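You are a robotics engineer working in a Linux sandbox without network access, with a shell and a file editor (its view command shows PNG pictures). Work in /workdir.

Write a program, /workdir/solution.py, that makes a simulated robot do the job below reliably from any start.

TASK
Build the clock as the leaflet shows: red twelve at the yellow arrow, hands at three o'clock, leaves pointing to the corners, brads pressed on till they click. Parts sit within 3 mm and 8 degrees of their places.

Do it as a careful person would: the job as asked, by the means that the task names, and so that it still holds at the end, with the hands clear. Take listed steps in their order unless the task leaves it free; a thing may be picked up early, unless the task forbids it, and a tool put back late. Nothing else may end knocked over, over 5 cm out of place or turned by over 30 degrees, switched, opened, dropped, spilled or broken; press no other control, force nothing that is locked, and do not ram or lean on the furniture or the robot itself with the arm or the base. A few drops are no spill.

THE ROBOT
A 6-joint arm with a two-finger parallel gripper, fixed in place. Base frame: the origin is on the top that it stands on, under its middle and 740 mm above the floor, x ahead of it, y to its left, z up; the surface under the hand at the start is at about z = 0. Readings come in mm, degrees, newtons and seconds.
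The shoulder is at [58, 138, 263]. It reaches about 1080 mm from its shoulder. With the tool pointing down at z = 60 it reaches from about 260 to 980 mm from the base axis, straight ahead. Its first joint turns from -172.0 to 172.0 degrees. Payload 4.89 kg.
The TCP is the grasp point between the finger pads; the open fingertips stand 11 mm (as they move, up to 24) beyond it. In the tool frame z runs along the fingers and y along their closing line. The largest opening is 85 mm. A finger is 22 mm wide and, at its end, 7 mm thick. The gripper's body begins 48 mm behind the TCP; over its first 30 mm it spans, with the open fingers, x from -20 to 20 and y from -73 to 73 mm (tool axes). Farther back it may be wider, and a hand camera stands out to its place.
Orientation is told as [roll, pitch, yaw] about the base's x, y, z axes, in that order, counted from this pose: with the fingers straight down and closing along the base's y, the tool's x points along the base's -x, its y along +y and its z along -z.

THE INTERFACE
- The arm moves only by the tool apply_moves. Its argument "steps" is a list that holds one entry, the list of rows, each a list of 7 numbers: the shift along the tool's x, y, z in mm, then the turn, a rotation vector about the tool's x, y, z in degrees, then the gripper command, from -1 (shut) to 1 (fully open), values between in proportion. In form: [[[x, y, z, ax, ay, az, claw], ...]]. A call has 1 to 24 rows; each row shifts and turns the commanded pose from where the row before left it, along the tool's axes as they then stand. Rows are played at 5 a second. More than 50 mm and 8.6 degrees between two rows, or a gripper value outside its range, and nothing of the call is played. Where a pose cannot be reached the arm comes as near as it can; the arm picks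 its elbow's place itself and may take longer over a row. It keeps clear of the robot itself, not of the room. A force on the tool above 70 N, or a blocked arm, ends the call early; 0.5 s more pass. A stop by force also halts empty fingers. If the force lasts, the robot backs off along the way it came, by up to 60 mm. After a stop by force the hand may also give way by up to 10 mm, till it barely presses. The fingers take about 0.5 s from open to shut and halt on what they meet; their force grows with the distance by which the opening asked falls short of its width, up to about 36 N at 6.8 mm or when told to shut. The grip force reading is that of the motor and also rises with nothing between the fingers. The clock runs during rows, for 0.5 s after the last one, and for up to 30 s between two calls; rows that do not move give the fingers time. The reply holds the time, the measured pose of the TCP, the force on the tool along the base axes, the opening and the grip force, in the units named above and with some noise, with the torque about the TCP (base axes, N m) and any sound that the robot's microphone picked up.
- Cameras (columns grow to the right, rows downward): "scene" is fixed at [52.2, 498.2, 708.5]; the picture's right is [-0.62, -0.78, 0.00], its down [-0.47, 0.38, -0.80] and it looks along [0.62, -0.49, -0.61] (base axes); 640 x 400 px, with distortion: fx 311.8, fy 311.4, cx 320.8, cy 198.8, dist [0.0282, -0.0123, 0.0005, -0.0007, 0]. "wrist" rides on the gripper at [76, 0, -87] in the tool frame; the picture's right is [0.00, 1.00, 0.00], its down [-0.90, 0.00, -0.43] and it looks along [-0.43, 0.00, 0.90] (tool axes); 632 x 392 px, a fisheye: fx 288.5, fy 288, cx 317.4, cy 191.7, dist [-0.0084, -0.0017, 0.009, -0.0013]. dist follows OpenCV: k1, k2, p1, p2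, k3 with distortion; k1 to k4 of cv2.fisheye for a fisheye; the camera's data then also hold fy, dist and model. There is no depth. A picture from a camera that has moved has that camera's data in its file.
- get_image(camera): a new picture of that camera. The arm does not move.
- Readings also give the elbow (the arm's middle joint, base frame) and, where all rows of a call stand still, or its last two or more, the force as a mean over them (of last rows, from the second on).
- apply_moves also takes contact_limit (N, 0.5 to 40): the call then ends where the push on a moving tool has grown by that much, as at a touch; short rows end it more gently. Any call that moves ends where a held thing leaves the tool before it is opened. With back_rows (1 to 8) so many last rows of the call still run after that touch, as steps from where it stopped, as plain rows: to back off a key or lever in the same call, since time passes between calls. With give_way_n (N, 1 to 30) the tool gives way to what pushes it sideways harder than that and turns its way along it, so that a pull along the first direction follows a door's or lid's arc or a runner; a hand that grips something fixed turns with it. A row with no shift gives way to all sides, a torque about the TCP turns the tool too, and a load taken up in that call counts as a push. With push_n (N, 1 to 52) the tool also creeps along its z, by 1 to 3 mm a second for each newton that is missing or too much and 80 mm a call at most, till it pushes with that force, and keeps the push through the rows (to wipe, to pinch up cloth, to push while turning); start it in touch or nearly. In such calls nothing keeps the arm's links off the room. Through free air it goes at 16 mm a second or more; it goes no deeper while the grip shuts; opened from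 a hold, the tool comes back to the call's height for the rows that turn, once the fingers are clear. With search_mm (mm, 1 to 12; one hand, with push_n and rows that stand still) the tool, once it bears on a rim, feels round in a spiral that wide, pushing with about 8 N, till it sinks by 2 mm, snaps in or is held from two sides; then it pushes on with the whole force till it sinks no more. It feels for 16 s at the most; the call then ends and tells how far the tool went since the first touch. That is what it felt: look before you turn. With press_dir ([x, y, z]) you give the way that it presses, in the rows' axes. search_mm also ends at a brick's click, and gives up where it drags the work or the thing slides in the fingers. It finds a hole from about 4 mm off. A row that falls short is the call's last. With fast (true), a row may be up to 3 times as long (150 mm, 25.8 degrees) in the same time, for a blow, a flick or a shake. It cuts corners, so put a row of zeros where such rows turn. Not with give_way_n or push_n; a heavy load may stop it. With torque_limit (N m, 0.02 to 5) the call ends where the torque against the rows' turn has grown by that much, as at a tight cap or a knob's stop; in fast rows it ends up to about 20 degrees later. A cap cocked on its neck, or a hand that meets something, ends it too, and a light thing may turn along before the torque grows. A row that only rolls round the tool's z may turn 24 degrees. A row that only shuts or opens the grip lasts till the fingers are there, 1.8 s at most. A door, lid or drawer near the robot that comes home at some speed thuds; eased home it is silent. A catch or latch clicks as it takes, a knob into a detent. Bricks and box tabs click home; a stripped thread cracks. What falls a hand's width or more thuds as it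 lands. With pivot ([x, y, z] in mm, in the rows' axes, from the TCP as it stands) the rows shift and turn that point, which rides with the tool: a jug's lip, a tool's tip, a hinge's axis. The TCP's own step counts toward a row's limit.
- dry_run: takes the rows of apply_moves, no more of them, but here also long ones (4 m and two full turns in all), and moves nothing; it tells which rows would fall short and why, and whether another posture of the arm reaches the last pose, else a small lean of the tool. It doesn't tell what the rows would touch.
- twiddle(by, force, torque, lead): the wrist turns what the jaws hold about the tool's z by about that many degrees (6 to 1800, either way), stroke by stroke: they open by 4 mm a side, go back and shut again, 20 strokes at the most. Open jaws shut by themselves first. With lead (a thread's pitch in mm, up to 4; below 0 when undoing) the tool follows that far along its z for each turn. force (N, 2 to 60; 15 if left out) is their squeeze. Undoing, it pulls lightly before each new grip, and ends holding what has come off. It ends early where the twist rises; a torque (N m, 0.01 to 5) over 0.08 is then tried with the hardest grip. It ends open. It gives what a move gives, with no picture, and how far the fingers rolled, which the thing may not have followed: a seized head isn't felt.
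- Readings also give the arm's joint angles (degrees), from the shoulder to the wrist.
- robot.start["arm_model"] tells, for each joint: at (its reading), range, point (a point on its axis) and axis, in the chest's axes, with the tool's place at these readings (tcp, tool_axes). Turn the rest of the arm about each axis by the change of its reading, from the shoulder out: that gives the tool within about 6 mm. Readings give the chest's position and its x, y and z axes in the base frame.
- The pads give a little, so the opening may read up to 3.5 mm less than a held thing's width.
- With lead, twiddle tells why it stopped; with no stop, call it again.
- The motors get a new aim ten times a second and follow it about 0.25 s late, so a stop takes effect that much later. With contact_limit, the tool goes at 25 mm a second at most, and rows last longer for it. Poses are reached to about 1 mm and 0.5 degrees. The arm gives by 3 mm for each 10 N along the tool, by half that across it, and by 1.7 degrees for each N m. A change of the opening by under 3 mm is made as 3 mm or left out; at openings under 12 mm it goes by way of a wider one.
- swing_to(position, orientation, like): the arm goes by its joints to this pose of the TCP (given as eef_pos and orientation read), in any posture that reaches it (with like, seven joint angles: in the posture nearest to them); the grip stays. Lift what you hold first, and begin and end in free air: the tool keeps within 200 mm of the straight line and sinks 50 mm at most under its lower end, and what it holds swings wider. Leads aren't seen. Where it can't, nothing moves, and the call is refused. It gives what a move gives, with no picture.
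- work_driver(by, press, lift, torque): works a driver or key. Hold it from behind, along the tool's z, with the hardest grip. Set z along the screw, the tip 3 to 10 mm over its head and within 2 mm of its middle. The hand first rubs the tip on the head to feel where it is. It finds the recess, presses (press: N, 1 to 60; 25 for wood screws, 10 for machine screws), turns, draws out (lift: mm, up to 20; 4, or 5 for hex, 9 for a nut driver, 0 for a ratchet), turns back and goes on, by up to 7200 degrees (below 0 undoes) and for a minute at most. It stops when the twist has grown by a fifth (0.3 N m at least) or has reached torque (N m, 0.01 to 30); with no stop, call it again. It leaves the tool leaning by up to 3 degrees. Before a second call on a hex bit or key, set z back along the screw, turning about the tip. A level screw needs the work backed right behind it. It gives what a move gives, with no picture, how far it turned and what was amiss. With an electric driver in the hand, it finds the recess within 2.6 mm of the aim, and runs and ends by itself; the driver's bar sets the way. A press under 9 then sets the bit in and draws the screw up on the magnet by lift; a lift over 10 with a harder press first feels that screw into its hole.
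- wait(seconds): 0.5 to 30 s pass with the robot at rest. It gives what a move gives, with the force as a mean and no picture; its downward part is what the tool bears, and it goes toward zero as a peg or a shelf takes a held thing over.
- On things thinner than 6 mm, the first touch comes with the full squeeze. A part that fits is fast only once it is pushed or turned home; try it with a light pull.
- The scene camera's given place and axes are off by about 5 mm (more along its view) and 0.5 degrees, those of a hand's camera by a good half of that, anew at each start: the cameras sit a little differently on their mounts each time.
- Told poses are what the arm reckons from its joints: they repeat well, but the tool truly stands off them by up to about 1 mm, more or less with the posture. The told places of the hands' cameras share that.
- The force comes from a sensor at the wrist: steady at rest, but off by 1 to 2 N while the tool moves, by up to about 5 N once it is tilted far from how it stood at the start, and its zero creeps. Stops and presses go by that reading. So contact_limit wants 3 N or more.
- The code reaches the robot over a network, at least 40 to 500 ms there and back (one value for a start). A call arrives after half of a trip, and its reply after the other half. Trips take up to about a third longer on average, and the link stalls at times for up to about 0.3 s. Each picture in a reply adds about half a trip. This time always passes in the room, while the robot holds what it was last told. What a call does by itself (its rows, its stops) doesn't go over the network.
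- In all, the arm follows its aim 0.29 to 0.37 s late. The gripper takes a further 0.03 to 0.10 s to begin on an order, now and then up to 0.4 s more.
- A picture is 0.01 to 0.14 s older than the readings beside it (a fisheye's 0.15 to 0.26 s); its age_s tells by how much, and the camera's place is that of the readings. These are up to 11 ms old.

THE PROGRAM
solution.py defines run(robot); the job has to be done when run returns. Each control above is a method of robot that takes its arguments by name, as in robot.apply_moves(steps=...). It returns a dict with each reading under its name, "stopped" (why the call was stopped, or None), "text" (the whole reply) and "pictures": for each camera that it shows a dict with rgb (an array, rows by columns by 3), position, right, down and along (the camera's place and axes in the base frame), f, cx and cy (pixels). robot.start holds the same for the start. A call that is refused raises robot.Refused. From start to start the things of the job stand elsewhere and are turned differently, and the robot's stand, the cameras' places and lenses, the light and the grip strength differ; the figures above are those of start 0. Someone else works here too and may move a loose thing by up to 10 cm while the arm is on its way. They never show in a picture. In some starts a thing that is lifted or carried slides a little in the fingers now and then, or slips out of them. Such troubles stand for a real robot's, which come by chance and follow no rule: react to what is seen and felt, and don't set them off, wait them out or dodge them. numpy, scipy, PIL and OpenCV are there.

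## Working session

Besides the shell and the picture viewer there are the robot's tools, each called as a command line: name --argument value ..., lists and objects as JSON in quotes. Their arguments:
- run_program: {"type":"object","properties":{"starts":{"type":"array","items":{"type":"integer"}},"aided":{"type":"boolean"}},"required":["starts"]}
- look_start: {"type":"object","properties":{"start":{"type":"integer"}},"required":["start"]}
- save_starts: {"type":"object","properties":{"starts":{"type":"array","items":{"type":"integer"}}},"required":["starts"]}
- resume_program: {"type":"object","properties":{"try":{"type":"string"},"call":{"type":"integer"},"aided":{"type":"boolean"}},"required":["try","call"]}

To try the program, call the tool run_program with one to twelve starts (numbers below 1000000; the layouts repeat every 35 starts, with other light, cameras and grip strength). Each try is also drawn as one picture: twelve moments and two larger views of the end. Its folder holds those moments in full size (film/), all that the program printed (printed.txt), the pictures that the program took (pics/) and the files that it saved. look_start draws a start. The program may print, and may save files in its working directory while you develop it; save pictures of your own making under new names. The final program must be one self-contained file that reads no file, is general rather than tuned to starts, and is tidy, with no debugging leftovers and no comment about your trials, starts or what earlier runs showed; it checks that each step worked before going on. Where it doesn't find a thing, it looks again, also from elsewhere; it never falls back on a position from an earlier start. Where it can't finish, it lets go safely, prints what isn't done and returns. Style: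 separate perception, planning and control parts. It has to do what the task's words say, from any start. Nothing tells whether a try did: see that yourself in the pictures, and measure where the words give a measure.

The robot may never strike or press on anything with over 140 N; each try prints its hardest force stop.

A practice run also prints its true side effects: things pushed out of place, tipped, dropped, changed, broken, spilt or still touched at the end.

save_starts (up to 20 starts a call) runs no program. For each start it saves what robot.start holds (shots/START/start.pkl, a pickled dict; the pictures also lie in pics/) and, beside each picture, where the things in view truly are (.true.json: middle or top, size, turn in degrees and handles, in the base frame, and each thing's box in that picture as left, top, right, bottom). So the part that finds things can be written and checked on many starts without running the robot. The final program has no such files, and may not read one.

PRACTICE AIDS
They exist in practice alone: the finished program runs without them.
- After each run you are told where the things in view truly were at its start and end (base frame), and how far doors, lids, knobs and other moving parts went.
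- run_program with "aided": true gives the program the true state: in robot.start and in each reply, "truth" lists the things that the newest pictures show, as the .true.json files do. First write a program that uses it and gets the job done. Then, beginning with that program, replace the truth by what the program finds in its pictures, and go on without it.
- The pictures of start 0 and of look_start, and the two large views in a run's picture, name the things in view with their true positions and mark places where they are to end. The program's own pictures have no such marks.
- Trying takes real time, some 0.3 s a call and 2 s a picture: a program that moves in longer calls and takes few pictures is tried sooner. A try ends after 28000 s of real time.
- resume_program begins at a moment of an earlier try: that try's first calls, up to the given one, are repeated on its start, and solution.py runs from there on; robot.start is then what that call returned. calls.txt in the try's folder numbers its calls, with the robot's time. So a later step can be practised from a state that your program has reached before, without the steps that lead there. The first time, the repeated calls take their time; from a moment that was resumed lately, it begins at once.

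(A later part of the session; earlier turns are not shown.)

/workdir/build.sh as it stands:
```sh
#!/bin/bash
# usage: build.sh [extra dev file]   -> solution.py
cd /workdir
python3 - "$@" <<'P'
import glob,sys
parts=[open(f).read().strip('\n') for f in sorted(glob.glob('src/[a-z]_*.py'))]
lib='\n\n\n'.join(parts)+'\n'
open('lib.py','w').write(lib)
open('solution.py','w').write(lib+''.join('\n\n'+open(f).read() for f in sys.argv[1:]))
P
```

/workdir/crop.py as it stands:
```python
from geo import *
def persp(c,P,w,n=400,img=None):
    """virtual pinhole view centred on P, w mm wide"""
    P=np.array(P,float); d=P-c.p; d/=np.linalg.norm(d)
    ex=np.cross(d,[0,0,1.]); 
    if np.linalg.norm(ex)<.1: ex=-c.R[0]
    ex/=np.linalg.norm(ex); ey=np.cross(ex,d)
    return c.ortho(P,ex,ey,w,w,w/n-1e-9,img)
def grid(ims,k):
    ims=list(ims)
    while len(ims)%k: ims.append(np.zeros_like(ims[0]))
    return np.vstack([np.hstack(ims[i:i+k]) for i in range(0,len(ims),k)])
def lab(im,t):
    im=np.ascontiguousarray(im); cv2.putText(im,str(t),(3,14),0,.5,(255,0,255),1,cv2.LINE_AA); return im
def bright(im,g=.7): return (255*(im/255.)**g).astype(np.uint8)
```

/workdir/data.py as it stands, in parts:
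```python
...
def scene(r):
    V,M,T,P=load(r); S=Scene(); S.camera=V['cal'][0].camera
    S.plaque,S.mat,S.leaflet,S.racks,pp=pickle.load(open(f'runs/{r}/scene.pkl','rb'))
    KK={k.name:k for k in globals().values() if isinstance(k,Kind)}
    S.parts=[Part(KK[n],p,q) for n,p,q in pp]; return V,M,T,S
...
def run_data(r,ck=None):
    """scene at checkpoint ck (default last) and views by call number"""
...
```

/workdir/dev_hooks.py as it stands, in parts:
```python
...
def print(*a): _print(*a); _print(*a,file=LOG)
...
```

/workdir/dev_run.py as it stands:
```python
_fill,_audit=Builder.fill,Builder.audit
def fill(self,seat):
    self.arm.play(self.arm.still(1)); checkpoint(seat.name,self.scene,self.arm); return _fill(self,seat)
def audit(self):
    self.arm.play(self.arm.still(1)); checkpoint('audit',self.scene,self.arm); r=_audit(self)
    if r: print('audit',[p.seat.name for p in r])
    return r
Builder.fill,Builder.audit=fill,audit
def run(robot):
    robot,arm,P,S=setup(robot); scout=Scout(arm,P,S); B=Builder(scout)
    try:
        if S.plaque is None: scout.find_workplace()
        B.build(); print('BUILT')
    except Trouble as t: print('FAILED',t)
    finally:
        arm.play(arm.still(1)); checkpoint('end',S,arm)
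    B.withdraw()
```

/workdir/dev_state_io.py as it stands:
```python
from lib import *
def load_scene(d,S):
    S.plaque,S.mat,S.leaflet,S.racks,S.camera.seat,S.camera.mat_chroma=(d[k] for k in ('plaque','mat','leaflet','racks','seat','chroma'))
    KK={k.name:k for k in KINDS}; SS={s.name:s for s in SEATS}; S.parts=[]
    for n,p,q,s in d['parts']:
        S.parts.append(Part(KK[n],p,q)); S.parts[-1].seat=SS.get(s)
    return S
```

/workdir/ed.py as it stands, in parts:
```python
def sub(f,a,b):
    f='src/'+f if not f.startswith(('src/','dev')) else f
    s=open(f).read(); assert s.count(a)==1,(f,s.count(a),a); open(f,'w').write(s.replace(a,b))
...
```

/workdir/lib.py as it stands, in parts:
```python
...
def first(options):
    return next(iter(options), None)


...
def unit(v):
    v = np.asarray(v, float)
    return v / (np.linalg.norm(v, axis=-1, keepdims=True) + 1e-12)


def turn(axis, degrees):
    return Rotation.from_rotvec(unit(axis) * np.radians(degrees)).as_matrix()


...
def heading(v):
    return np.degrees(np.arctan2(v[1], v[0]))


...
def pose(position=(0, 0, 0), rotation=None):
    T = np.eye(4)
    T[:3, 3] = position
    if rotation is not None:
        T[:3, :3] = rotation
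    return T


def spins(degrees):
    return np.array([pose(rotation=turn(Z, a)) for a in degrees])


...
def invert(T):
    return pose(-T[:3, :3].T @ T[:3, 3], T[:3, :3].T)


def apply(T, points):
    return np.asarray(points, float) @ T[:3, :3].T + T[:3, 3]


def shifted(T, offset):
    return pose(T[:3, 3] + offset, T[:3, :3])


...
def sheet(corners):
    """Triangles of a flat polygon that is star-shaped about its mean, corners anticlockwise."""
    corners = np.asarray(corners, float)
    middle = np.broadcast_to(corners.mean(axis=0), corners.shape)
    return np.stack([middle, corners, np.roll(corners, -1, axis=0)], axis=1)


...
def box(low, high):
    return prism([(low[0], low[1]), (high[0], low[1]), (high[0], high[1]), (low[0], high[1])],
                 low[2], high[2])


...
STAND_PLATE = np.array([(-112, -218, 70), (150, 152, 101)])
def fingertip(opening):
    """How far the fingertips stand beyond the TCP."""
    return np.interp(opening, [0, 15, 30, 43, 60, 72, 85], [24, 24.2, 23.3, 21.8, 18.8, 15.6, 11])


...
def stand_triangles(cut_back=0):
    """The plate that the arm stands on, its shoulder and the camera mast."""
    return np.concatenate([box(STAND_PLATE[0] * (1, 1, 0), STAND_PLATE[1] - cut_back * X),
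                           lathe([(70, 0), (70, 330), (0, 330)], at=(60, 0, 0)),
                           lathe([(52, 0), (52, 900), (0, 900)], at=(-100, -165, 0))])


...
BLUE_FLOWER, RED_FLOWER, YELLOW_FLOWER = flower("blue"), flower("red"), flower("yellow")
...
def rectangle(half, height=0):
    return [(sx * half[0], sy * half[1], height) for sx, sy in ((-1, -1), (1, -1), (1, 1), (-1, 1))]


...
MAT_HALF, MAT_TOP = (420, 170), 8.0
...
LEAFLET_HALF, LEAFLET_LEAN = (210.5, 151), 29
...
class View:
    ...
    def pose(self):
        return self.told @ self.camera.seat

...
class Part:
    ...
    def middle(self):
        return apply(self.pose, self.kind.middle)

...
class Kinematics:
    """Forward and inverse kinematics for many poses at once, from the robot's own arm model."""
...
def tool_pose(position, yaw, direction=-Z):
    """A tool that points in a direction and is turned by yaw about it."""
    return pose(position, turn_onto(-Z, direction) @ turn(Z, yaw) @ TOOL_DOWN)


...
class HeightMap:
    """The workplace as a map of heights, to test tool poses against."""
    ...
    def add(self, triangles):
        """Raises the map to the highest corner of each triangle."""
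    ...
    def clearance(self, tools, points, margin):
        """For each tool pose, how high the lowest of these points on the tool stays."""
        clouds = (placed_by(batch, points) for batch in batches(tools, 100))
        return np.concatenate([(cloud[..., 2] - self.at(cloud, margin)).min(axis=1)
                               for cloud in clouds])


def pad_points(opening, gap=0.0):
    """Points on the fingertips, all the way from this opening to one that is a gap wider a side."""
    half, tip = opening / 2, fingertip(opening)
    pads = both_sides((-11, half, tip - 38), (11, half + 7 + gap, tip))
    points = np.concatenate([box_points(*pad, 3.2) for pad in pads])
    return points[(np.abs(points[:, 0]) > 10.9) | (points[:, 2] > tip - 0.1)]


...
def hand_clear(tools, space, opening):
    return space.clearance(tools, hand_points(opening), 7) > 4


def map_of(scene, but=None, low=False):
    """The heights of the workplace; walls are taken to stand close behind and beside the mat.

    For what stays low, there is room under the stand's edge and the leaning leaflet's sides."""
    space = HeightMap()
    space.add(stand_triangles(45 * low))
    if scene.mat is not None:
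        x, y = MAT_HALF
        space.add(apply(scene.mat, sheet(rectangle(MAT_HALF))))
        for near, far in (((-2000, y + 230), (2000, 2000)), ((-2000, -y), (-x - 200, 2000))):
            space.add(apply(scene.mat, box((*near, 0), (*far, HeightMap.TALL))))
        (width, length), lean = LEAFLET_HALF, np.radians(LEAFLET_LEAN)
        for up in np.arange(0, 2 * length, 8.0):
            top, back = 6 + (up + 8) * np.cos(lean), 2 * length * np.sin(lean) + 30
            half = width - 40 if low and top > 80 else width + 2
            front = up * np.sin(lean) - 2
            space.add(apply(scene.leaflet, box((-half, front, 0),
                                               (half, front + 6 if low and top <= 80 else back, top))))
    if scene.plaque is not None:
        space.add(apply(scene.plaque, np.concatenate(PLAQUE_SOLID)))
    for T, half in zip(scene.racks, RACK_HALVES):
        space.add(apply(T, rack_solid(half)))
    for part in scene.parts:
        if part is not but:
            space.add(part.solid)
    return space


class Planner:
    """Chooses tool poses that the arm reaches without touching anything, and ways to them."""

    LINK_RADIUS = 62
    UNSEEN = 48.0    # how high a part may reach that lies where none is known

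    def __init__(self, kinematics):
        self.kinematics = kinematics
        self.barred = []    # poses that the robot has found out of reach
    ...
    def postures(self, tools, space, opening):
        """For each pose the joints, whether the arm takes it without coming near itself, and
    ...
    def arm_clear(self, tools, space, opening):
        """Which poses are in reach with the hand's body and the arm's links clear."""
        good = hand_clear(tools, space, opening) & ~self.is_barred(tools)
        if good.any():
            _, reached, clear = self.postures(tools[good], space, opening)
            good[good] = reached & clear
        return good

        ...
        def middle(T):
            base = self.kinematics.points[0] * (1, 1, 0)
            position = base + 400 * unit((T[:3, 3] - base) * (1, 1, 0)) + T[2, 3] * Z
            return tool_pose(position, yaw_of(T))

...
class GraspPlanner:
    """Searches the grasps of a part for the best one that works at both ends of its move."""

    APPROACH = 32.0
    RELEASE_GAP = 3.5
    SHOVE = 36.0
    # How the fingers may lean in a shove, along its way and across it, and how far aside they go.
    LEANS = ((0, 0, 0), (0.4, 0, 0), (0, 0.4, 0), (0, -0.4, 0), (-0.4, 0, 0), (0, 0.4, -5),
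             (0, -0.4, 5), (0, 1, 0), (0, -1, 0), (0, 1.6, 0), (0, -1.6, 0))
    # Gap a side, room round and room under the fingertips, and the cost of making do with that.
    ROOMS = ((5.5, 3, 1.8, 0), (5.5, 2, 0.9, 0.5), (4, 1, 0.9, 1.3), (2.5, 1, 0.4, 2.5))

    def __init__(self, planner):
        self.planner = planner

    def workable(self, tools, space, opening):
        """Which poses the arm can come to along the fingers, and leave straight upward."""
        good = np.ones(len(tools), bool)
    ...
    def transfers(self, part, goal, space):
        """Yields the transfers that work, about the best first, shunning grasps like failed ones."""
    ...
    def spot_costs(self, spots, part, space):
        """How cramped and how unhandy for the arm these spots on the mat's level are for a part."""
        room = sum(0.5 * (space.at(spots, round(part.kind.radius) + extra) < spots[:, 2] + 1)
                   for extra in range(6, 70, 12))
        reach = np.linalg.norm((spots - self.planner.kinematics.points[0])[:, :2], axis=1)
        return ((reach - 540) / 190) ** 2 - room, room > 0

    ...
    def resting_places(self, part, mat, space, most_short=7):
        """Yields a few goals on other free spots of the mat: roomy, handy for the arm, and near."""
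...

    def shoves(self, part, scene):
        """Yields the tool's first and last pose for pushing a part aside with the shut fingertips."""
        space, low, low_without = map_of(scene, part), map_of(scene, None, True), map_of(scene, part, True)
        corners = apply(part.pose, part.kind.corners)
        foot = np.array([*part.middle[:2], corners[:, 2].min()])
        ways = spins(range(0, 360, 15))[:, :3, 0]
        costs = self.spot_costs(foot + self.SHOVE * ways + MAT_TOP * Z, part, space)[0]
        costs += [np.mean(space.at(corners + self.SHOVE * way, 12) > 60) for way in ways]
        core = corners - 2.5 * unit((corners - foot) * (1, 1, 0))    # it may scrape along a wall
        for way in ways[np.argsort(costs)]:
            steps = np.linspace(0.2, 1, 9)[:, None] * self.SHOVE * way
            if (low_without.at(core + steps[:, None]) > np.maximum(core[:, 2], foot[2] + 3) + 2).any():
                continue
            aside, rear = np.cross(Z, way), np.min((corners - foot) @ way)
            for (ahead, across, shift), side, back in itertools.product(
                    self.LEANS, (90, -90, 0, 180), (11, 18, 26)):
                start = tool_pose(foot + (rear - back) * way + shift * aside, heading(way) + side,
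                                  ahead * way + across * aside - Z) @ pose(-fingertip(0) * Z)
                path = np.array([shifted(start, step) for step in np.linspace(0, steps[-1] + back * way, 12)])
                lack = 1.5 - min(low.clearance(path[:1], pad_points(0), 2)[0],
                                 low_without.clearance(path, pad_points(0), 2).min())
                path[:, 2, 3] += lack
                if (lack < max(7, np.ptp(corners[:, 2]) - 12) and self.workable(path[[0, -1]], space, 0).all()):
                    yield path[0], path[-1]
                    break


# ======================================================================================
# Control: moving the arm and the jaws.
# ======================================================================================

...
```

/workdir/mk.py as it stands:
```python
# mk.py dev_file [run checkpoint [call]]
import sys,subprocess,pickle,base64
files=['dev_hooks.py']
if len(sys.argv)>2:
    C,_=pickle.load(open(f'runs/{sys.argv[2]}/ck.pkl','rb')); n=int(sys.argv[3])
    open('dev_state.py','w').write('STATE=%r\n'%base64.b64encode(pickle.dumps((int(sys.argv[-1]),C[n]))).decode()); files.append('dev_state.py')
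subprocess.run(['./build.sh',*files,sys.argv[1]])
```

View /workdir/v/a.png

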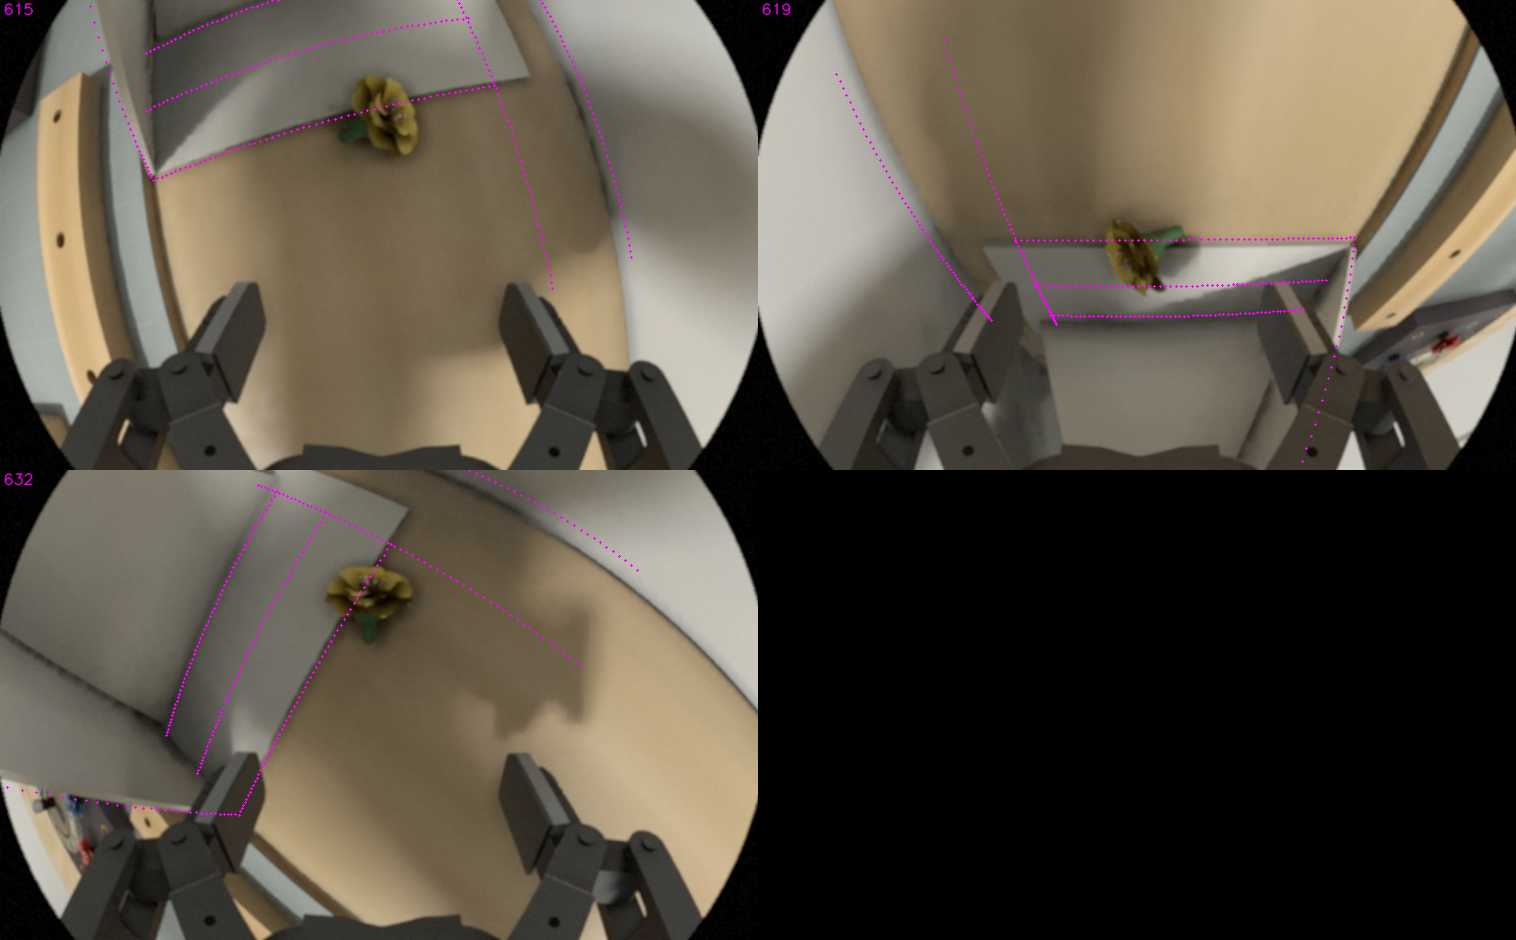

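```bash
cd /workdir && cp -r src src_v35 && grep -n "map_of(.*True\|low=" src/*.py; grep -n "LEAFLET\|leaflet" src/c_parts.py src/e_scene.py; cat > e1.py <<'E'
from ed import sub
s=open('src/h_space.py').read()
a=s.index('def map_of('); b=s.index('    if scene.plaque is not None:')
s=s[:a]+'''def map_of(scene, but=None, overhangs=True):
    """The heights of the workplace; walls are taken to stand close behind and beside the mat.

    The overhangs are the leaning leaflet and the edge of the robot's stand."""
    space = HeightMap()
    space.add(stand_triangles(0 if overhangs else 45))
    if scene.mat is not None:
        x, y = MAT_HALF
        space.add(apply(scene.mat, sheet(rectangle(MAT_HALF))))
        for near, far in (((-2000, y + 225), (2000, 2000)), ((-2000, -y), (-x - 200, 2000))):
            space.add(apply(scene.mat, box((*near, 0), (*far, HeightMap.TALL))))
        (width, length), lean = LEAFLET_HALF, np.radians(LEAFLET_LEAN)
        space.add(apply(scene.leaflet, box((-width, 0, 0), (width, 200, 3))))
        half = width + 2 if overhangs else width - 70
        for up in np.arange(0, 2 * length, 8.0):
            top, back = 6 + (up + 8) * np.cos(lean), 2 * length * np.sin(lean) + 30
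            space.add(apply(scene.leaflet, box((-half, up * np.sin(lean) - 2, 0), (half, back, top))))
'''+s[b:]
s=s.replace('''class Planner:''','''class NookMap(HeightMap):
    """A map that also knows of the room under the overhangs, which can't be entered from above."""

    def __init__(self, scene, but=None):
        self.whole, self.under = map_of(scene, but), map_of(scene, but, overhangs=False)
        self.board = scene.leaflet @ pose(rotation=turn(X, -LEAFLET_LEAN))

    def at(self, points, margin=0):
        headroom = np.where(np.linalg.norm(points[..., :2], axis=-1) < 330,
                            STAND_PLATE[0, 2] - points[..., 2], apply(invert(self.board), points)[..., 1])
        return np.where(headroom > margin + 9, self.under.at(points, margin), self.whole.at(points, margin))


class Planner:''')
open('src/h_space.py','w').write(s)
s=open('src/i_grasps.py').read()
a=s.index('    def shoves(')
s=s[:a]+'''    def shoves(self, part, scene):
        """Yields the tool's first and last pose for pushing a part aside with the shut fingertips."""
        nooks, without = NookMap(scene), NookMap(scene, part)
        space, corners = without.whole, apply(part.pose, part.kind.corners)
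        foot = np.array([*part.middle[:2], corners[:, 2].min()])
        ways = spins(range(0, 360, 15))[:, :3, 0]
        costs = self.spot_costs(foot + self.SHOVE * ways + MAT_TOP * Z, part, space)[0]
        costs += [np.mean([space.at(corners + self.SHOVE * way, margin) > 60 for margin in (12, 30, 50)]) * 3
                  for way in ways]
        core = corners - 2.5 * unit((corners - foot) * (1, 1, 0))    # it may scrape along a wall
        for way in ways[np.argsort(costs)]:
            steps = np.linspace(0.2, 1, 9)[:, None] * self.SHOVE * way
            if (without.at(core + steps[:, None]) > np.maximum(core[:, 2], foot[2] + 3) + 2).any():
                continue
            aside, rear = np.cross(Z, way), np.min((corners - foot) @ way)
            for (ahead, across, shift), side, back in itertools.product(
                    self.LEANS, (90, -90, 0, 180), (11, 18, 26)):
                start = tool_pose(foot + (rear - back) * way + shift * aside, heading(way) + side,
                                  ahead * way + across * aside - Z) @ pose(-fingertip(0) * Z)
                path = np.array([shifted(start, step) for step in np.linspace(0, steps[-1] + back * way, 12)])
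                lack = 1.5 - min(nooks.clearance(path[:1], pad_points(0), 2)[0],
                                 without.clearance(path, pad_points(0), 2).min())
                path[:, 2, 3] += lack
                ends = path[[0, -1]]
                if (lack < max(7, np.ptp(corners[:, 2]) - 12)
                        and self.workable(ends @ pose(-2 * self.APPROACH * Z), space, 0).all()
                        and self.workable(ends, without, 0).all()):
                    yield path[0], path[-1]
                    break
'''
s=s.replace('''    LEANS = ((0, 0, 0), (0.4, 0, 0), (0, 0.4, 0), (0, -0.4, 0), (-0.4, 0, 0), (0, 0.4, -5),
             (0, -0.4, 5), (0, 1, 0), (0, -1, 0), (0, 1.6, 0), (0, -1.6, 0))''','''    LEANS = ((0, 0, 0), (0.4, 0, 0), (0, 0.4, 0), (0, -0.4, 0), (-0.4, 0, 0), (0, 0.4, -5),
             (0, -0.4, 5), (-0.7, 0, 0), (-0.6, 0.6, 0), (-0.6, -0.6, 0), (0, 1, 0), (0, -1, 0),
             (-1, 0, 0), (0, 1.6, 0), (0, -1.6, 0))''')
open('src/i_grasps.py','w').write(s)
E
PYTHONPATH=. python3 e1.py; ./build.sh; cat > t_a.py <<'E'
import lib; lib.note=lambda *a:None
from data import *
S,V=run_data('055_start116',601)
p=[p for p in S.parts if p.kind is YELLOW_FLOWER and p.seat is None][0]
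G=GraspPlanner(Planner(Kinematics(V.C[601]['start'])))
L=S.leaflet; P0=invert(L)@p.pose
print(apply(invert(NookMap(S).board),apply(L,np.array([(200,80,10),(200,80,140),(200,-20,10.)]))))
for x,y in ((217,83),(222,149),(217,40),(240,83),(245,149),(260,100),(275,100),(195,100),(230,190)):
    p.pose=L@shifted(P0,np.array([x,y,0])-apply(P0,p.kind.middle)*(1,1,0))
    t=time.time(); sp=map_of(S,p)
    tr=first(t for g in G.resting_places(p,S.mat,sp) for t in G.transfers(p,g,sp)); t1=time.time()
    sh=first(G.shoves(p,S))
    s='none'
    if sh:
        a,b=invert(L)@sh[0],invert(L)@sh[1]; s=f'tip {apply(a,fingertip(0)*Z)} way {unit((b-a)[:3,3])} axis {a[:3,2]}'
    print(x,y,'grasp',tr is not None,s,round(t1-t,1),round(time.time()-t1,1))
E
OMP_NUM_THREADS=1 python3 t_a.py
```

```text
src/h_space.py:79:def map_of(scene, but=None, low=False):
src/i_grasps.py:293:        space, low, low_without = map_of(scene, part), map_of(scene, None, True), map_of(scene, part, True)
src/c_parts.py:191:# The seats in the leaflet's order.
src/c_parts.py:218:# The workplace: a mat, two wooden racks on it, and the leaflet leaning at its far edge.
src/c_parts.py:223:LEAFLET_HALF, LEAFLET_LEAN = (210.5, 151), 29
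src/c_parts.py:224:LEAFLET = Shape([(sheet(rectangle(LEAFLET_HALF)) + (0, LEAFLET_HALF[1], 0))
src/c_parts.py:225:                 @ turn(X, 90 - LEAFLET_LEAN).T + 6 * Z], spacing=6)
src/e_scene.py:37:        self.plaque = self.mat = self.leaflet = None
src/e_scene.py:45:        if self.leaflet is not None:
src/e_scene.py:46:            pieces.append(apply(self.leaflet, LEAFLET.triangles))
src/e_scene.py:77:    def in_leaflet(self, point):
src/e_scene.py:78:        """Whether the point lies in or just behind the leaflet's sheet, where no part can be."""
src/e_scene.py:79:        across, up, ahead = apply(invert(self.leaflet), point - 6 * Z) @ turn(X, 90 - LEAFLET_LEAN)
src/e_scene.py:80:        return abs(across) < LEAFLET_HALF[0] - 5 and up > -5 and -14 < ahead < 2
src/e_scene.py:110:        """Takes the mat's colour from round the plaque, then finds the mat and the leaflet."""
src/e_scene.py:124:        fits = [settle(LEAFLET, views, mat @ pose((x, MAT_HALF[1] + 10, -MAT_TOP)),
src/e_scene.py:127:        leaflet, leaflet_score = max(fits, key=lambda fit: fit[1])
src/e_scene.py:128:        if min(score, leaflet_score) > 0.2:
src/e_scene.py:129:            self.mat, self.leaflet = mat, leaflet
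src/e_scene.py:148:        """Refines the mat and the leaflet in closer pictures, and finds the racks on the mat."""
src/e_scene.py:152:        self.leaflet = settle(LEAFLET, views, self.leaflet, [8, 8, 0, 0, 0, 1], (6, 4, 2, 1),
src/e_scene.py:229:        return max((part for part in parts if not self.in_leaflet(part.middle)),
[[200.    65.12  47.53]
 [200.     2.1  161.23]
 [200.   -22.34  -0.95]]
217 83 grasp False tip [208.91 112.78  13.84] way [ 0.26 -0.97  0.  ] axis [-0.56  0.32 -0.76] 1.4 8.2
222 149 grasp False tip [186.64 148.87  18.18] way [1. 0. 0.] axis [-0.71 -0.   -0.71] 0.5 0.7
217 40 grasp False none 0.5 3.7
240 83 grasp False tip [214.2   97.78  20.01] way [ 0.87 -0.5   0.  ] axis [-0.62 -0.17 -0.76] 0.9 4.9
245 149 grasp False tip [209.64 148.87  12.16] way [1. 0. 0.] axis [-0.57 -0.   -0.82] 2.5 0.4
260 100 grasp True tip [216.64  99.85  14.46] way [1. 0. 0.] axis [-0.57 -0.   -0.82] 1.1 1.5
275 100 grasp True tip [239.64  99.87  18.28] way [1. 0. 0.] axis [-0.37 -0.   -0.93] 0.6 0.8
195 100 grasp False none 0.4 0.2
230 190 grasp False none 1.3 2.9
```

```bash
cd /workdir && cat > t_c.py <<'E'
import lib; lib.note=lambda *a:None
from data import *
S,V=run_data('055_start116',601)
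part=[p for p in S.parts if p.kind is YELLOW_FLOWER and p.seat is None][0]
G=self=GraspPlanner(Planner(Kinematics(V.C[601]['start']))); L=S.leaflet; scene=S
nooks, without = NookMap(scene), NookMap(scene, part)
space, corners = without.whole, apply(part.pose, part.kind.corners)
foot = np.array([*part.middle[:2], corners[:, 2].min()])
for a in (0,-30,30):
  way=L[:3,:3]@turn(Z,a)@X
  steps = np.linspace(0.2, 1, 9)[:, None] * self.SHOVE * way
  aside, rear = np.cross(Z, way), np.min((corners - foot) @ way)
  for (ahead, across, shift), side, back in itertools.product(((-.4,0,0),(-.7,0,0),(-1,0,0),(-.6,.6,0)), (90, -90, 0, 180), (26,)):
    start = tool_pose(foot + (rear - back) * way + shift * aside, heading(way) + side, ahead * way + across * aside - Z) @ pose(-fingertip(0) * Z)
    path = np.array([shifted(start, step) for step in np.linspace(0, steps[-1] + back * way, 12)])
    lack = 1.5 - min(nooks.clearance(path[:1], pad_points(0), 2)[0], without.clearance(path, pad_points(0), 2).min())
    path[:, 2, 3] += lack; ends = path[[0, -1]]; out=ends @ pose(-2 * self.APPROACH * Z)
    print(a,ahead,across,side,round(lack,1),hand_clear(out,space,0)*1,G.planner.postures(out,space,0)[1]*1,self.workable(out, space, 0)*1,'|',hand_clear(ends,without,0)*1,G.planner.postures(ends,without,0)[1]*1,self.workable(ends, without, 0)*1)
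E
OMP_NUM_THREADS=1 python3 t_c.py
```

```text
0 -0.4 0 90 9.2 [0 0] [1 1] [0 0] | [0 0] [1 1] [0 0]
0 -0.4 0 -90 9.2 [0 0] [0 1] [0 0] | [0 0] [0 1] [0 0]
0 -0.4 0 0 10.7 [0 0] [1 1] [0 0] | [0 0] [1 1] [0 0]
0 -0.4 0 180 10.7 [0 1] [1 1] [0 1] | [0 1] [1 1] [0 1]
0 -0.7 0 90 10.7 [0 1] [1 1] [0 1] | [0 0] [1 1] [0 0]
0 -0.7 0 -90 10.7 [0 1] [1 1] [0 1] | [0 0] [1 1] [0 0]
0 -0.7 0 0 16.6 [0 1] [1 1] [0 1] | [0 0] [1 1] [0 0]
0 -0.7 0 180 16.6 [1 1] [1 1] [1 1] | [0 1] [1 1] [0 1]
0 -1 0 90 11.6 [0 1] [1 1] [0 1] | [0 1] [1 1] [0 1]
0 -1 0 -90 11.6 [0 1] [1 1] [0 1] | [0 1] [1 1] [0 1]
0 -1 0 0 23.5 [1 1] [1 1] [1 1] | [0 1] [1 1] [0 1]
0 -1 0 180 23.5 [1 1] [1 1] [1 1] | [0 1] [1 1] [0 1]
0 -0.6 0.6 90 14.9 [0 1] [1 1] [0 1] | [0 0] [1 1] [0 0]
0 -0.6 0.6 -90 14.9 [0 1] [0 1] [0 1] | [0 0] [0 1] [0 0]
0 -0.6 0.6 0 14.9 [0 1] [1 1] [0 1] | [0 1] [1 1] [0 1]
0 -0.6 0.6 180 14.9 [0 1] [1 1] [0 1] | [0 1] [1 1] [0 1]
-30 -0.4 0 90 9.2 [0 0] [1 1] [0 0] | [0 0] [1 1] [0 0]
-30 -0.4 0 -90 9.2 [0 0] [1 1] [0 0] | [0 0] [1 1] [0 0]
-30 -0.4 0 0 10.7 [0 0] [1 1] [0 0] | [0 0] [1 1] [0 0]
-30 -0.4 0 180 10.7 [0 1] [1 1] [0 1] | [0 0] [1 1] [0 0]
-30 -0.7 0 90 10.7 [0 1] [1 1] [0 1] | [0 0] [1 1] [0 0]
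-30 -0.7 0 -90 10.7 [0 1] [1 0] [0 0] | [0 0] [1 1] [0 0]
-30 -0.7 0 0 14.0 [0 1] [1 1] [0 1] | [0 0] [1 1] [0 0]
-30 -0.7 0 180 14.0 [0 1] [1 1] [0 1] | [0 0] [1 1] [0 0]
-30 -1 0 90 11.7 [0 1] [1 1] [0 1] | [0 0] [1 1] [0 0]
-30 -1 0 -90 11.7 [0 1] [1 0] [0 0] | [0 0] [1 0] [0 0]
-30 -1 0 0 21.3 [0 1] [1 1] [0 1] | [0 1] [1 1] [0 1]
-30 -1 0 180 21.3 [0 1] [1 1] [0 1] | [0 1] [1 1] [0 1]
-30 -0.6 0.6 90 14.9 [0 1] [1 1] [0 1] | [0 0] [1 1] [0 0]
-30 -0.6 0.6 -90 14.9 [0 1] [1 1] [0 1] | [0 0] [1 1] [0 0]
-30 -0.6 0.6 0 14.9 [0 1] [1 1] [0 1] | [0 0] [1 1] [0 0]
-30 -0.6 0.6 180 14.9 [0 1] [1 1] [0 1] | [0 0] [1 1] [0 0]
30 -0.4 0 90 9.2 [0 0] [1 1] [0 0] | [0 0] [1 1] [0 0]
30 -0.4 0 -90 9.2 [0 0] [1 1] [0 0] | [0 0] [1 1] [0 0]
30 -0.4 0 0 10.7 [0 0] [1 1] [0 0] | [0 0] [1 1] [0 0]
30 -0.4 0 180 10.7 [0 1] [1 1] [0 0] | [0 1] [1 1] [0 0]
30 -0.7 0 90 10.7 [0 0] [1 1] [0 0] | [0 1] [1 1] [0 0]
30 -0.7 0 -90 10.7 [0 0] [1 1] [0 0] | [0 0] [1 1] [0 0]
30 -0.7 0 0 18.4 [0 0] [1 1] [0 0] | [0 0] [1 1] [0 0]
30 -0.7 0 180 18.4 [0 0] [1 1] [0 0] | [0 1] [1 1] [0 0]
30 -1 0 90 14.0 [0 0] [1 1] [0 0] | [0 0] [1 1] [0 0]
30 -1 0 -90 14.0 [0 0] [1 1] [0 0] | [0 0] [1 1] [0 0]
30 -1 0 0 25.3 [0 0] [1 1] [0 0] | [0 1] [1 1] [0 0]
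30 -1 0 180 25.3 [0 0] [1 1] [0 0] | [0 1] [1 1] [0 0]
30 -0.6 0.6 90 14.9 [1 1] [1 1] [1 1] | [0 1] [1 1] [0 1]
30 -0.6 0.6 -90 14.9 [1 1] [1 1] [1 1] | [0 1] [1 1] [0 1]
30 -0.6 0.6 0 14.9 [1 1] [1 1] [1 1] | [0 1] [1 1] [0 1]
30 -0.6 0.6 180 14.9 [1 1] [1 1] [1 1] | [0 1] [1 1] [0 1]
```

```bash
cd /workdir && cat > e1.py <<'E'
s=open('src/i_grasps.py').read()
a=s.index('    def shoves(')
s=s[:a]+'''    def shoves(self, part, scene):
        """Yields the tool's first and last pose for pushing a part aside with the shut fingertips:
        toward open room, and away from what is tall."""
        nooks, without = NookMap(scene), NookMap(scene, part)
        corners = apply(part.pose, part.kind.corners)
        foot = np.array([*part.middle[:2], corners[:, 2].min()])
        moves = self.SHOVE * spins(range(0, 360, 15))[:, :3, 0]
        costs = self.spot_costs(foot + moves + MAT_TOP * Z, part, without.whole)[0]
        for margin in (12, 30, 50):
            costs += np.mean(without.whole.at(corners + moves[:, None], margin) > 60, axis=1)
        core = corners - 2.5 * unit((corners - foot) * (1, 1, 0))    # it may scrape along a wall
        for move in moves[np.argsort(costs)]:
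            swept = core + np.linspace(0.2, 1, 9)[:, None, None] * move
            if (without.at(swept) < np.maximum(core[:, 2], foot[2] + 3) + 2).all():
                rear = foot + np.min((corners - foot) @ unit(move)) * unit(move)
                strokes = self.strokes(rear, unit(move), max(7, np.ptp(corners[:, 2]) - 12), nooks, without)
                yield from itertools.islice(strokes, 1)

    def strokes(self, rear, way, highest, nooks, without):
        """Yields first and last poses for pushing at the rear of a part, at most that high up."""
        aside = np.cross(Z, way)
        for ahead, across, shift in self.LEANS:
            ends = np.array([[tool_pose(rear + along * way + shift * aside, heading(way) + side,
                                        ahead * way + across * aside - Z) for along in (-back, self.SHOVE)]
                             for side in (90, -90, 0, 180) for back in (11, 18, 26)]) @ pose(-fingertip(0) * Z)
            paths = np.linspace(ends[:, 0], ends[:, 1], 12, axis=1)
            room = without.clearance(paths.reshape(-1, 4, 4), pad_points(0), 2).reshape(len(ends), -1)
            lacks = 1.5 - np.minimum(room.min(axis=1), nooks.clearance(ends[:, 0], pad_points(0), 2))
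            ends[..., 2, 3] += lacks[:, None]
            for start, end in ends[lacks < highest]:
                both = np.array([start, end])
                if (self.planner.arm_clear(both, without, 0).all()
                        and self.workable(both @ pose(-2 * self.APPROACH * Z), without.whole, 0).all()):
                    yield start, end
'''
s=s.replace('''(-1, 0, 0), (0, 1.6, 0), (0, -1.6, 0))''','''(-1, 0, 0), (-0.7, 1.1, 0), (-0.7, -1.1, 0), (0, 1.6, 0), (0, -1.6, 0), (-0.6, 1.7, 0),
             (-0.6, -1.7, 0))''')
open('src/i_grasps.py','w').write(s)
E
PYTHONPATH=. python3 e1.py; ./build.sh; OMP_NUM_THREADS=1 python3 t_a.py
```

```text
[[200.    65.12  47.53]
 [200.     2.1  161.23]
 [200.   -22.34  -0.95]]
217 83 grasp False tip [202.52  57.72  15.61] way [0.5  0.87 0.  ] axis [-0.86  0.16 -0.49] 1.0 6.0
222 149 grasp False tip [186.64 148.87  18.18] way [1. 0. 0.] axis [-0.71 -0.   -0.71] 0.4 0.5
217 40 grasp False tip [195.17  61.67  18.74] way [ 0.71 -0.7   0.  ] axis [-0.77 -0.17 -0.61] 0.6 1.6
240 83 grasp False tip [214.2   97.78  20.01] way [ 0.87 -0.5   0.  ] axis [-0.62 -0.17 -0.76] 1.0 1.8
245 149 grasp False tip [209.64 148.87  12.16] way [1. 0. 0.] axis [-0.57 -0.   -0.82] 2.6 0.5
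260 100 grasp True tip [216.64  99.85  14.46] way [1. 0. 0.] axis [-0.57 -0.   -0.82] 1.2 0.4
275 100 grasp True tip [239.64  99.87  18.28] way [1. 0. 0.] axis [-0.37 -0.   -0.93] 0.7 0.4
195 100 grasp False none 0.4 0.2
230 190 grasp False none 1.3 1.5
```

```bash
cd /workdir && cat > e1.py <<'E'
from ed import sub
sub('src/i_grasps.py','''                both = np.array([start, end])
                if (self.planner.arm_clear(both, without, 0).all()
                        and self.workable(both @ pose(-2 * self.APPROACH * Z), without.whole, 0).all()):''','''                tools = np.array([T @ pose(-k * self.APPROACH * Z) for k in (0, 1, 2) for T in (start, end)])
                if (self.planner.arm_clear(tools[:4], without, 0).all()
                        and self.workable(tools[4:], without.whole, 0).all()):''')
E
PYTHONPATH=. python3 e1.py; ./build.sh; OMP_NUM_THREADS=1 python3 t_a.py; python3 mk.py dev_run.py runs/055_start116 601
```

```text
[[200.    65.12  47.53]
 [200.     2.1  161.23]
 [200.   -22.34  -0.95]]
217 83 grasp False tip [202.52  57.72  15.61] way [0.5  0.87 0.  ] axis [-0.86  0.16 -0.49] 0.7 4.0
222 149 grasp False tip [186.64 148.87  18.18] way [1. 0. 0.] axis [-0.71 -0.   -0.71] 0.6 0.5
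217 40 grasp False tip [195.17  61.67  18.74] way [ 0.71 -0.7   0.  ] axis [-0.77 -0.17 -0.61] 0.4 1.5
240 83 grasp False tip [214.2   97.78  20.01] way [ 0.87 -0.5   0.  ] axis [-0.62 -0.17 -0.76] 0.9 2.6
245 149 grasp False tip [209.64 148.87  12.16] way [1. 0. 0.] axis [-0.57 -0.   -0.82] 2.4 0.5
260 100 grasp True tip [216.64  99.85  14.46] way [1. 0. 0.] axis [-0.57 -0.   -0.82] 1.0 0.6
275 100 grasp True tip [239.64  99.87  18.28] way [1. 0. 0.] axis [-0.37 -0.   -0.93] 0.6 0.5
195 100 grasp False none 0.4 0.2
230 190 grasp False none 1.3 1.6Traceback (most recent call last):
  File "/workdir/mk.py", line 5, in <module>
    C,_=pickle.load(open(f'runs/{sys.argv[2]}/ck.pkl','rb')); n=int(sys.argv[3])
                    ~~~~^^^^^^^^^^^^^^^^^^^^^^^^^^^^^^^^^^^
FileNotFoundError: [Errno 2] No such file or directory: 'runs/runs/055_start116/ck.pkl'
```

```bash
cd /workdir && python3 mk.py dev_run.py 055_start116 601 && wc -l solution.py
```

```text
2884 solution.py
```

resume_program --try "055_start116" --call 601 --aided true

```text
start 116: the program ran to its end; ended at 1223 s after 232 calls; force stops 0; side effects: none; picture: runs/056_start116/film.png
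truly, at the start (base frame, mm): clock plaque middle [477.0, 88.0, 35.0], turned -135.0 degrees; cream dial ring middle [318.0, -85.0, 12.0], turned -95.0 degrees; short hour hand middle [600.0, 253.0, 13.0], turned -45.0 degrees; long minute hand middle [667.0, 320.0, 12.0], turned -45.0 degrees; gold gear middle [719.0, 144.0, 14.0], turned 103.0 degrees; teal gear middle [654.0, 194.0, 14.0], turned -135.0 degrees; orange gear middle [760.0, 303.0, 14.0], turned 134.0 degrees; wooden bobbin middle [829.0, 216.0, 15.0], turned -49.0 degrees; white gear middle [843.0, 337.0, 11.0], turned -43.0 degrees; red cast flower middle [327.0, -354.0, 10.0], turned 149.0 degrees; yellow cast flower middle [522.0, -262.0, 10.0], turned 56.0 degrees; red cast flower middle [387.0, -316.0, 16.0], turned -10.0 degrees; blue cast flower middle [470.0, -131.0, 28.0], turned -135.0 degrees; green leaf sprig middle [209.0, -158.0, 26.0], turned 135.0 degrees; green leaf sprig middle [258.0, -207.0, 26.0], turned 135.0 degrees; silver brad middle [668.0, 67.0, 14.0], turned -135.0 degrees
truly, at the end (base frame, mm): clock plaque middle [478.0, 89.0, 35.0], turned -135.0 degrees; cream dial ring middle [477.0, 88.0, 32.0], turned -136.0 degrees; short hour hand middle [468.0, 79.0, 43.0], turned 136.0 degrees; long minute hand middle [493.0, 73.0, 51.0], turned -136.0 degrees; gold gear middle [583.0, 121.0, 34.0], turned 105.0 degrees; teal gear middle [504.0, 197.0, 34.0], turned -120.0 degrees; orange gear middle [537.0, 153.0, 47.0], turned 115.0 degrees; wooden bobbin middle [565.0, 79.0, 35.0], turned -65.0 degrees; white gear middle [565.0, 79.0, 47.0], turned -74.0 degrees; wooden bobbin middle [537.0, 154.0, 35.0], turned 22.0 degrees; red cast flower middle [388.0, 94.0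, 30.0], turned 117.0 degrees; yellow cast flower middle [390.0, 38.0, 30.0], turned 56.0 degrees; red cast flower middle [429.0, 0.0, 30.0], turned 35.0 degrees; blue cast flower middle [484.0, -2.0, 30.0], turned -150.0 degrees; green leaf sprig middle [336.0, 65.0, 28.0], turned 93.0 degrees; green leaf sprig middle [453.0, -54.0, 28.0], turned 177.0 degrees
BUILT
```

```bash
cd /workdir && cut -c1-180 runs/056_start116/log.txt | head -60; python3 mk.py dev_run.py
```

```text
== #602 yellow flower t=843 cpu=1/86MB
    616 shove [ 500.13 -249.15   27.25] [ 512.29 -294.54   27.25] [ 512.3 -294.6   27.6]
    632 shove [ 557.71 -295.04   38.31] [ 510.71 -295.04   38.31] [ 520.5 -294.2   38.6]
    648 shove [ 532.8  -281.     36.31] [ 487.4  -293.17   36.31] [ 487.3 -292.6   36.2]
    662 take yellow flower [ 467.47 -294.55    9.01] 53.2 w 35 5.5 tilt 12.61 53.86 tip [1.25 0.33 6.12] short 3.79
    667 measure 0.97 [-0.04  0.06 -0.19] 0.56
    667 gap -1.75
    667 measured [ 0.16  0.09 -0.18] [-0.03  0.56  0.04] T:[-1.  -1.5 -0.1] yaw+0.0 tilt 55/54
    669 grip 35.2 31.5 [ 0.48  0.14 -0.62]
    673 plaque 0.75 [ 0.12 -0.02  0.  ] 
    676 before T:[ 0.7 -0.1 -0.3] yaw+0.0 tilt 1/0
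    676 in hand 0.24 0.24 [-0.    0.07 -0.36] 0.0 [ 0.01  0.07 -0.37] [-0.   -0.04  0.  ]
    676 stem 0.97 [0.04 0.6  0.2 ]
    676 after  T:[ 0.6 -0.8 -0.4] yaw+0.0 tilt 1/0
    679 above [-0.1   0.39]
    680 height 14.07 3.77 [2.7 1.2 1.1]
    681 height 14.07 3.77 [3.3 1.1 1.2]
    685 plaque 0.75 [ 0.16 -0.38  0.  ] 
    688 before T:[-0.  -1.2 -0.9] yaw+0.0 tilt 1/0
    688 in hand 0.22 0.23 [ 0.   -0.04  0.34] 0.0 [-0.06 -0.04  0.31] [-0.    0.34 -0.  ]
    688 stem 0.98 [-0.  -0.4  0. ]
    688 after  T:[ 0.2 -0.7 -0.7] yaw+0.0 tilt 1/0
    689 above [0.19 0.09]
    690 height 12.04 3.63 [2.4 0.8 0.1]
    691 height 11.14 3.63 [2.4 1.  0.2]
    692 height 4.24 3.63 [ 2.  -0.1  2. ]
    695 plaque 0.52 [-0.68 -0.19  0.  ] 
    695 on seat 0.58 [ 0.03 -0.04 -0.24] [-0.   -0.15 60.17]
    702 plaque 0.78 [-0.09 -0.08  0.  ] 
    702 on seat 1.22 [ 0.38 -0.01  1.18] [-0.   -0.15 60.18]
    702 seated T:[-0.  -1.6 -1. ] yaw+0.0 tilt 0/0 T:[ 0.4 -1.6  0.2] yaw+0.0 tilt 0/0
== #703 lower red flower t=1026 cpu=17/285MB
    713 take red flower [ 326.48 -352.6     9.18] 53.65 w 35 5.5 tilt 23.96 29.88 tip [2.25 0.   8.1 ] short 0.0
    717 measure 1.17 [-0.21  0.26  0.31] 0.36
    717 gap -1.09
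    717 measured [-0.1   0.21  0.24] [-0.13  0.33  0.08] T:[-0.9 -1.5 -0.7] yaw+0.0 tilt 55/54
    719 grip 34.8 30.6 [ 0.06 -0.17 -0.01]
    723 plaque 0.52 [-0.09  0.32  0.  ] 
    726 before T:[ 0.1 -0.3  0.4] yaw+0.0 tilt 4/0
    726 in hand 0.39 0.41 [-0.   -0.01 -0.85] 0.0 [ 0.57 -0.01 -1.29] [-0.   -2.15  0.01]
    726 stem 0.99 [-0.35 -0.4  -0.49]
    726 after  T:[-0.8  0.1 -0.5] yaw+0.0 tilt 4/0
    727 above [-0.05  0.19]
    728 height 1.3 1.6 [1.7 0.8 0.2]
    731 plaque 0.48 [-0.39  0.09  0.  ] 
    731 on seat 1.0 [-0.07  0.27  0.11] [-0.04 -0.15 89.97]
    731 seated T:[ 0.3 -1.5 -0. ] yaw+0.0 tilt 0/0 T:[ 0.3 -1.2  0.1] yaw+0.0 tilt 0/0
== #732 upper leaves t=1065 cpu=19/286MB
    743 take leaf sprig [ 269.33 -196.68   26.16] 0.0 w 16.0 5.5 tilt 0.0 0.14 tip [-0.   -7.5   2.02] short 0.0
    748 measure 1.47 [-0.06 -0.05  0.13] 0.25
    748 measured [-0.08 -0.48 -0.16] [ 0.   -0.    0.74] T:[-1.2 -0.1  0. ] yaw+0.3 tilt 0/0
    752 grip 13.2 9.7 [-0.14  0.25  0.06]
    756 plaque 0.73 [0.51 0.06 0.  ] 
    759 plaque 0.69 [ 0.11 -0.15  0.  ] 
    759 before T:[-1.2 -1.4 -0.5] yaw+0.2 tilt 0/0
    759 in hand 0.36 0.38 [0.39 0.17 0.  ] 0.85 [0.06 0.16 0.34] [-0.01 -0.79  0.85]
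    759 after  T:[-0.8 -1.8 -0.5] yaw-0.7 tilt 0/0
    759 line up 0.87 -0.0 0.0
    761 above [ 0.11 -0.59]
    762 height 2.43 1.6 [ 0.1 -0.3 -0.4]
```

```bash
cd /workdir && cat final.py; python3 final.py; wc solution.py; awk 'length>110' solution.py | wc -l; awk 'length>110 {print FILENAME": "FNR": "length}' src/*.py | head -60; python3 - <<'E'
import ast,re
s=open('solution.py').read(); t=ast.parse(s)
names=[]
for n in ast.walk(t):
    if isinstance(n,(ast.FunctionDef,ast.ClassDef)): names.append(n.name)
    if isinstance(n,ast.Assign):
        for x in n.targets:
            for y in ast.walk(x):
                if isinstance(y,ast.Name): names.append(y.id)
                if isinstance(y,ast.Attribute): names.append(y.attr)
for n in sorted(set(names)):
    if len(re.findall(r'\b'+n+r'\b',s))<2: print('unused',n)
# locals never read
for f in ast.walk(t):
    if isinstance(f,ast.FunctionDef):
        st={y.id for y in ast.walk(f) if isinstance(y,ast.Name) and isinstance(y.ctx,ast.Store)}|{a.arg for a in f.args.args}
        ld={y.id for y in ast.walk(f) if isinstance(y,ast.Name) and isinstance(y.ctx,ast.Load)}
        u=st-ld-{'_','self'}
        if u: print(f.name,u)
attrs_s={y.attr for y in ast.walk(t) if isinstance(y,ast.Attribute) and isinstance(y.ctx,ast.Store)}
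attrs_l={y.attr for y in ast.walk(t) if isinstance(y,ast.Attribute) and isinstance(y.ctx,ast.Load)}
print(attrs_s-attrs_l)
E
head -40 solution.py
```

```text
# builds the tidy solution.py: the sources without their note(...) lines
import glob,re
parts=[]
for f in sorted(glob.glob('src/[a-z]_*.py')):
    parts.append('\n'.join(l for l in open(f).read().strip('\n').split('\n') if not re.match(r'\s*note\(',l)))
s='\n\n\n'.join(parts)+'\n'
assert 'note(' not in s and 'truth' not in s
open('solution.py','w').write(s); compile(s,'solution.py','exec'); print(len(s.split('\n')),'lines')
2782 lines
  2781  16661 139824 solution.py
1
src/e_scene.py: 316: 219
src/i_grasps.py: 317: 111
src/n_builder.py: 104: 255
src/n_builder.py: 114: 112
turn_costs {'goals'}
set()
import contextlib
import functools
import itertools

import cv2
import numpy as np
from scipy import ndimage, sparse
from scipy.spatial.transform import Rotation

# ======================================================================================
# Geometry.  Lengths are in mm, angles in degrees, poses are 4 x 4 matrices.
# ======================================================================================

X, Y, Z = np.eye(3)
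TOOL_DOWN = np.diag([-1.0, 1.0, -1.0])


def first(options):
    return next(iter(options), None)


def batches(array, size):
    return np.array_split(array, len(array) // size + 1)


def unit(v):
    v = np.asarray(v, float)
    return v / (np.linalg.norm(v, axis=-1, keepdims=True) + 1e-12)


def turn(axis, degrees):
    return Rotation.from_rotvec(unit(axis) * np.radians(degrees)).as_matrix()


def turn_onto(a, b):
    """The smallest rotation that takes direction a to direction b."""
    axis = np.cross(a, b)
    if np.linalg.norm(axis) < 1e-9:
        axis = np.cross(a, X if abs(unit(a)[0]) < 0.9 else Y)
    return turn(axis, angle(a, b))
```

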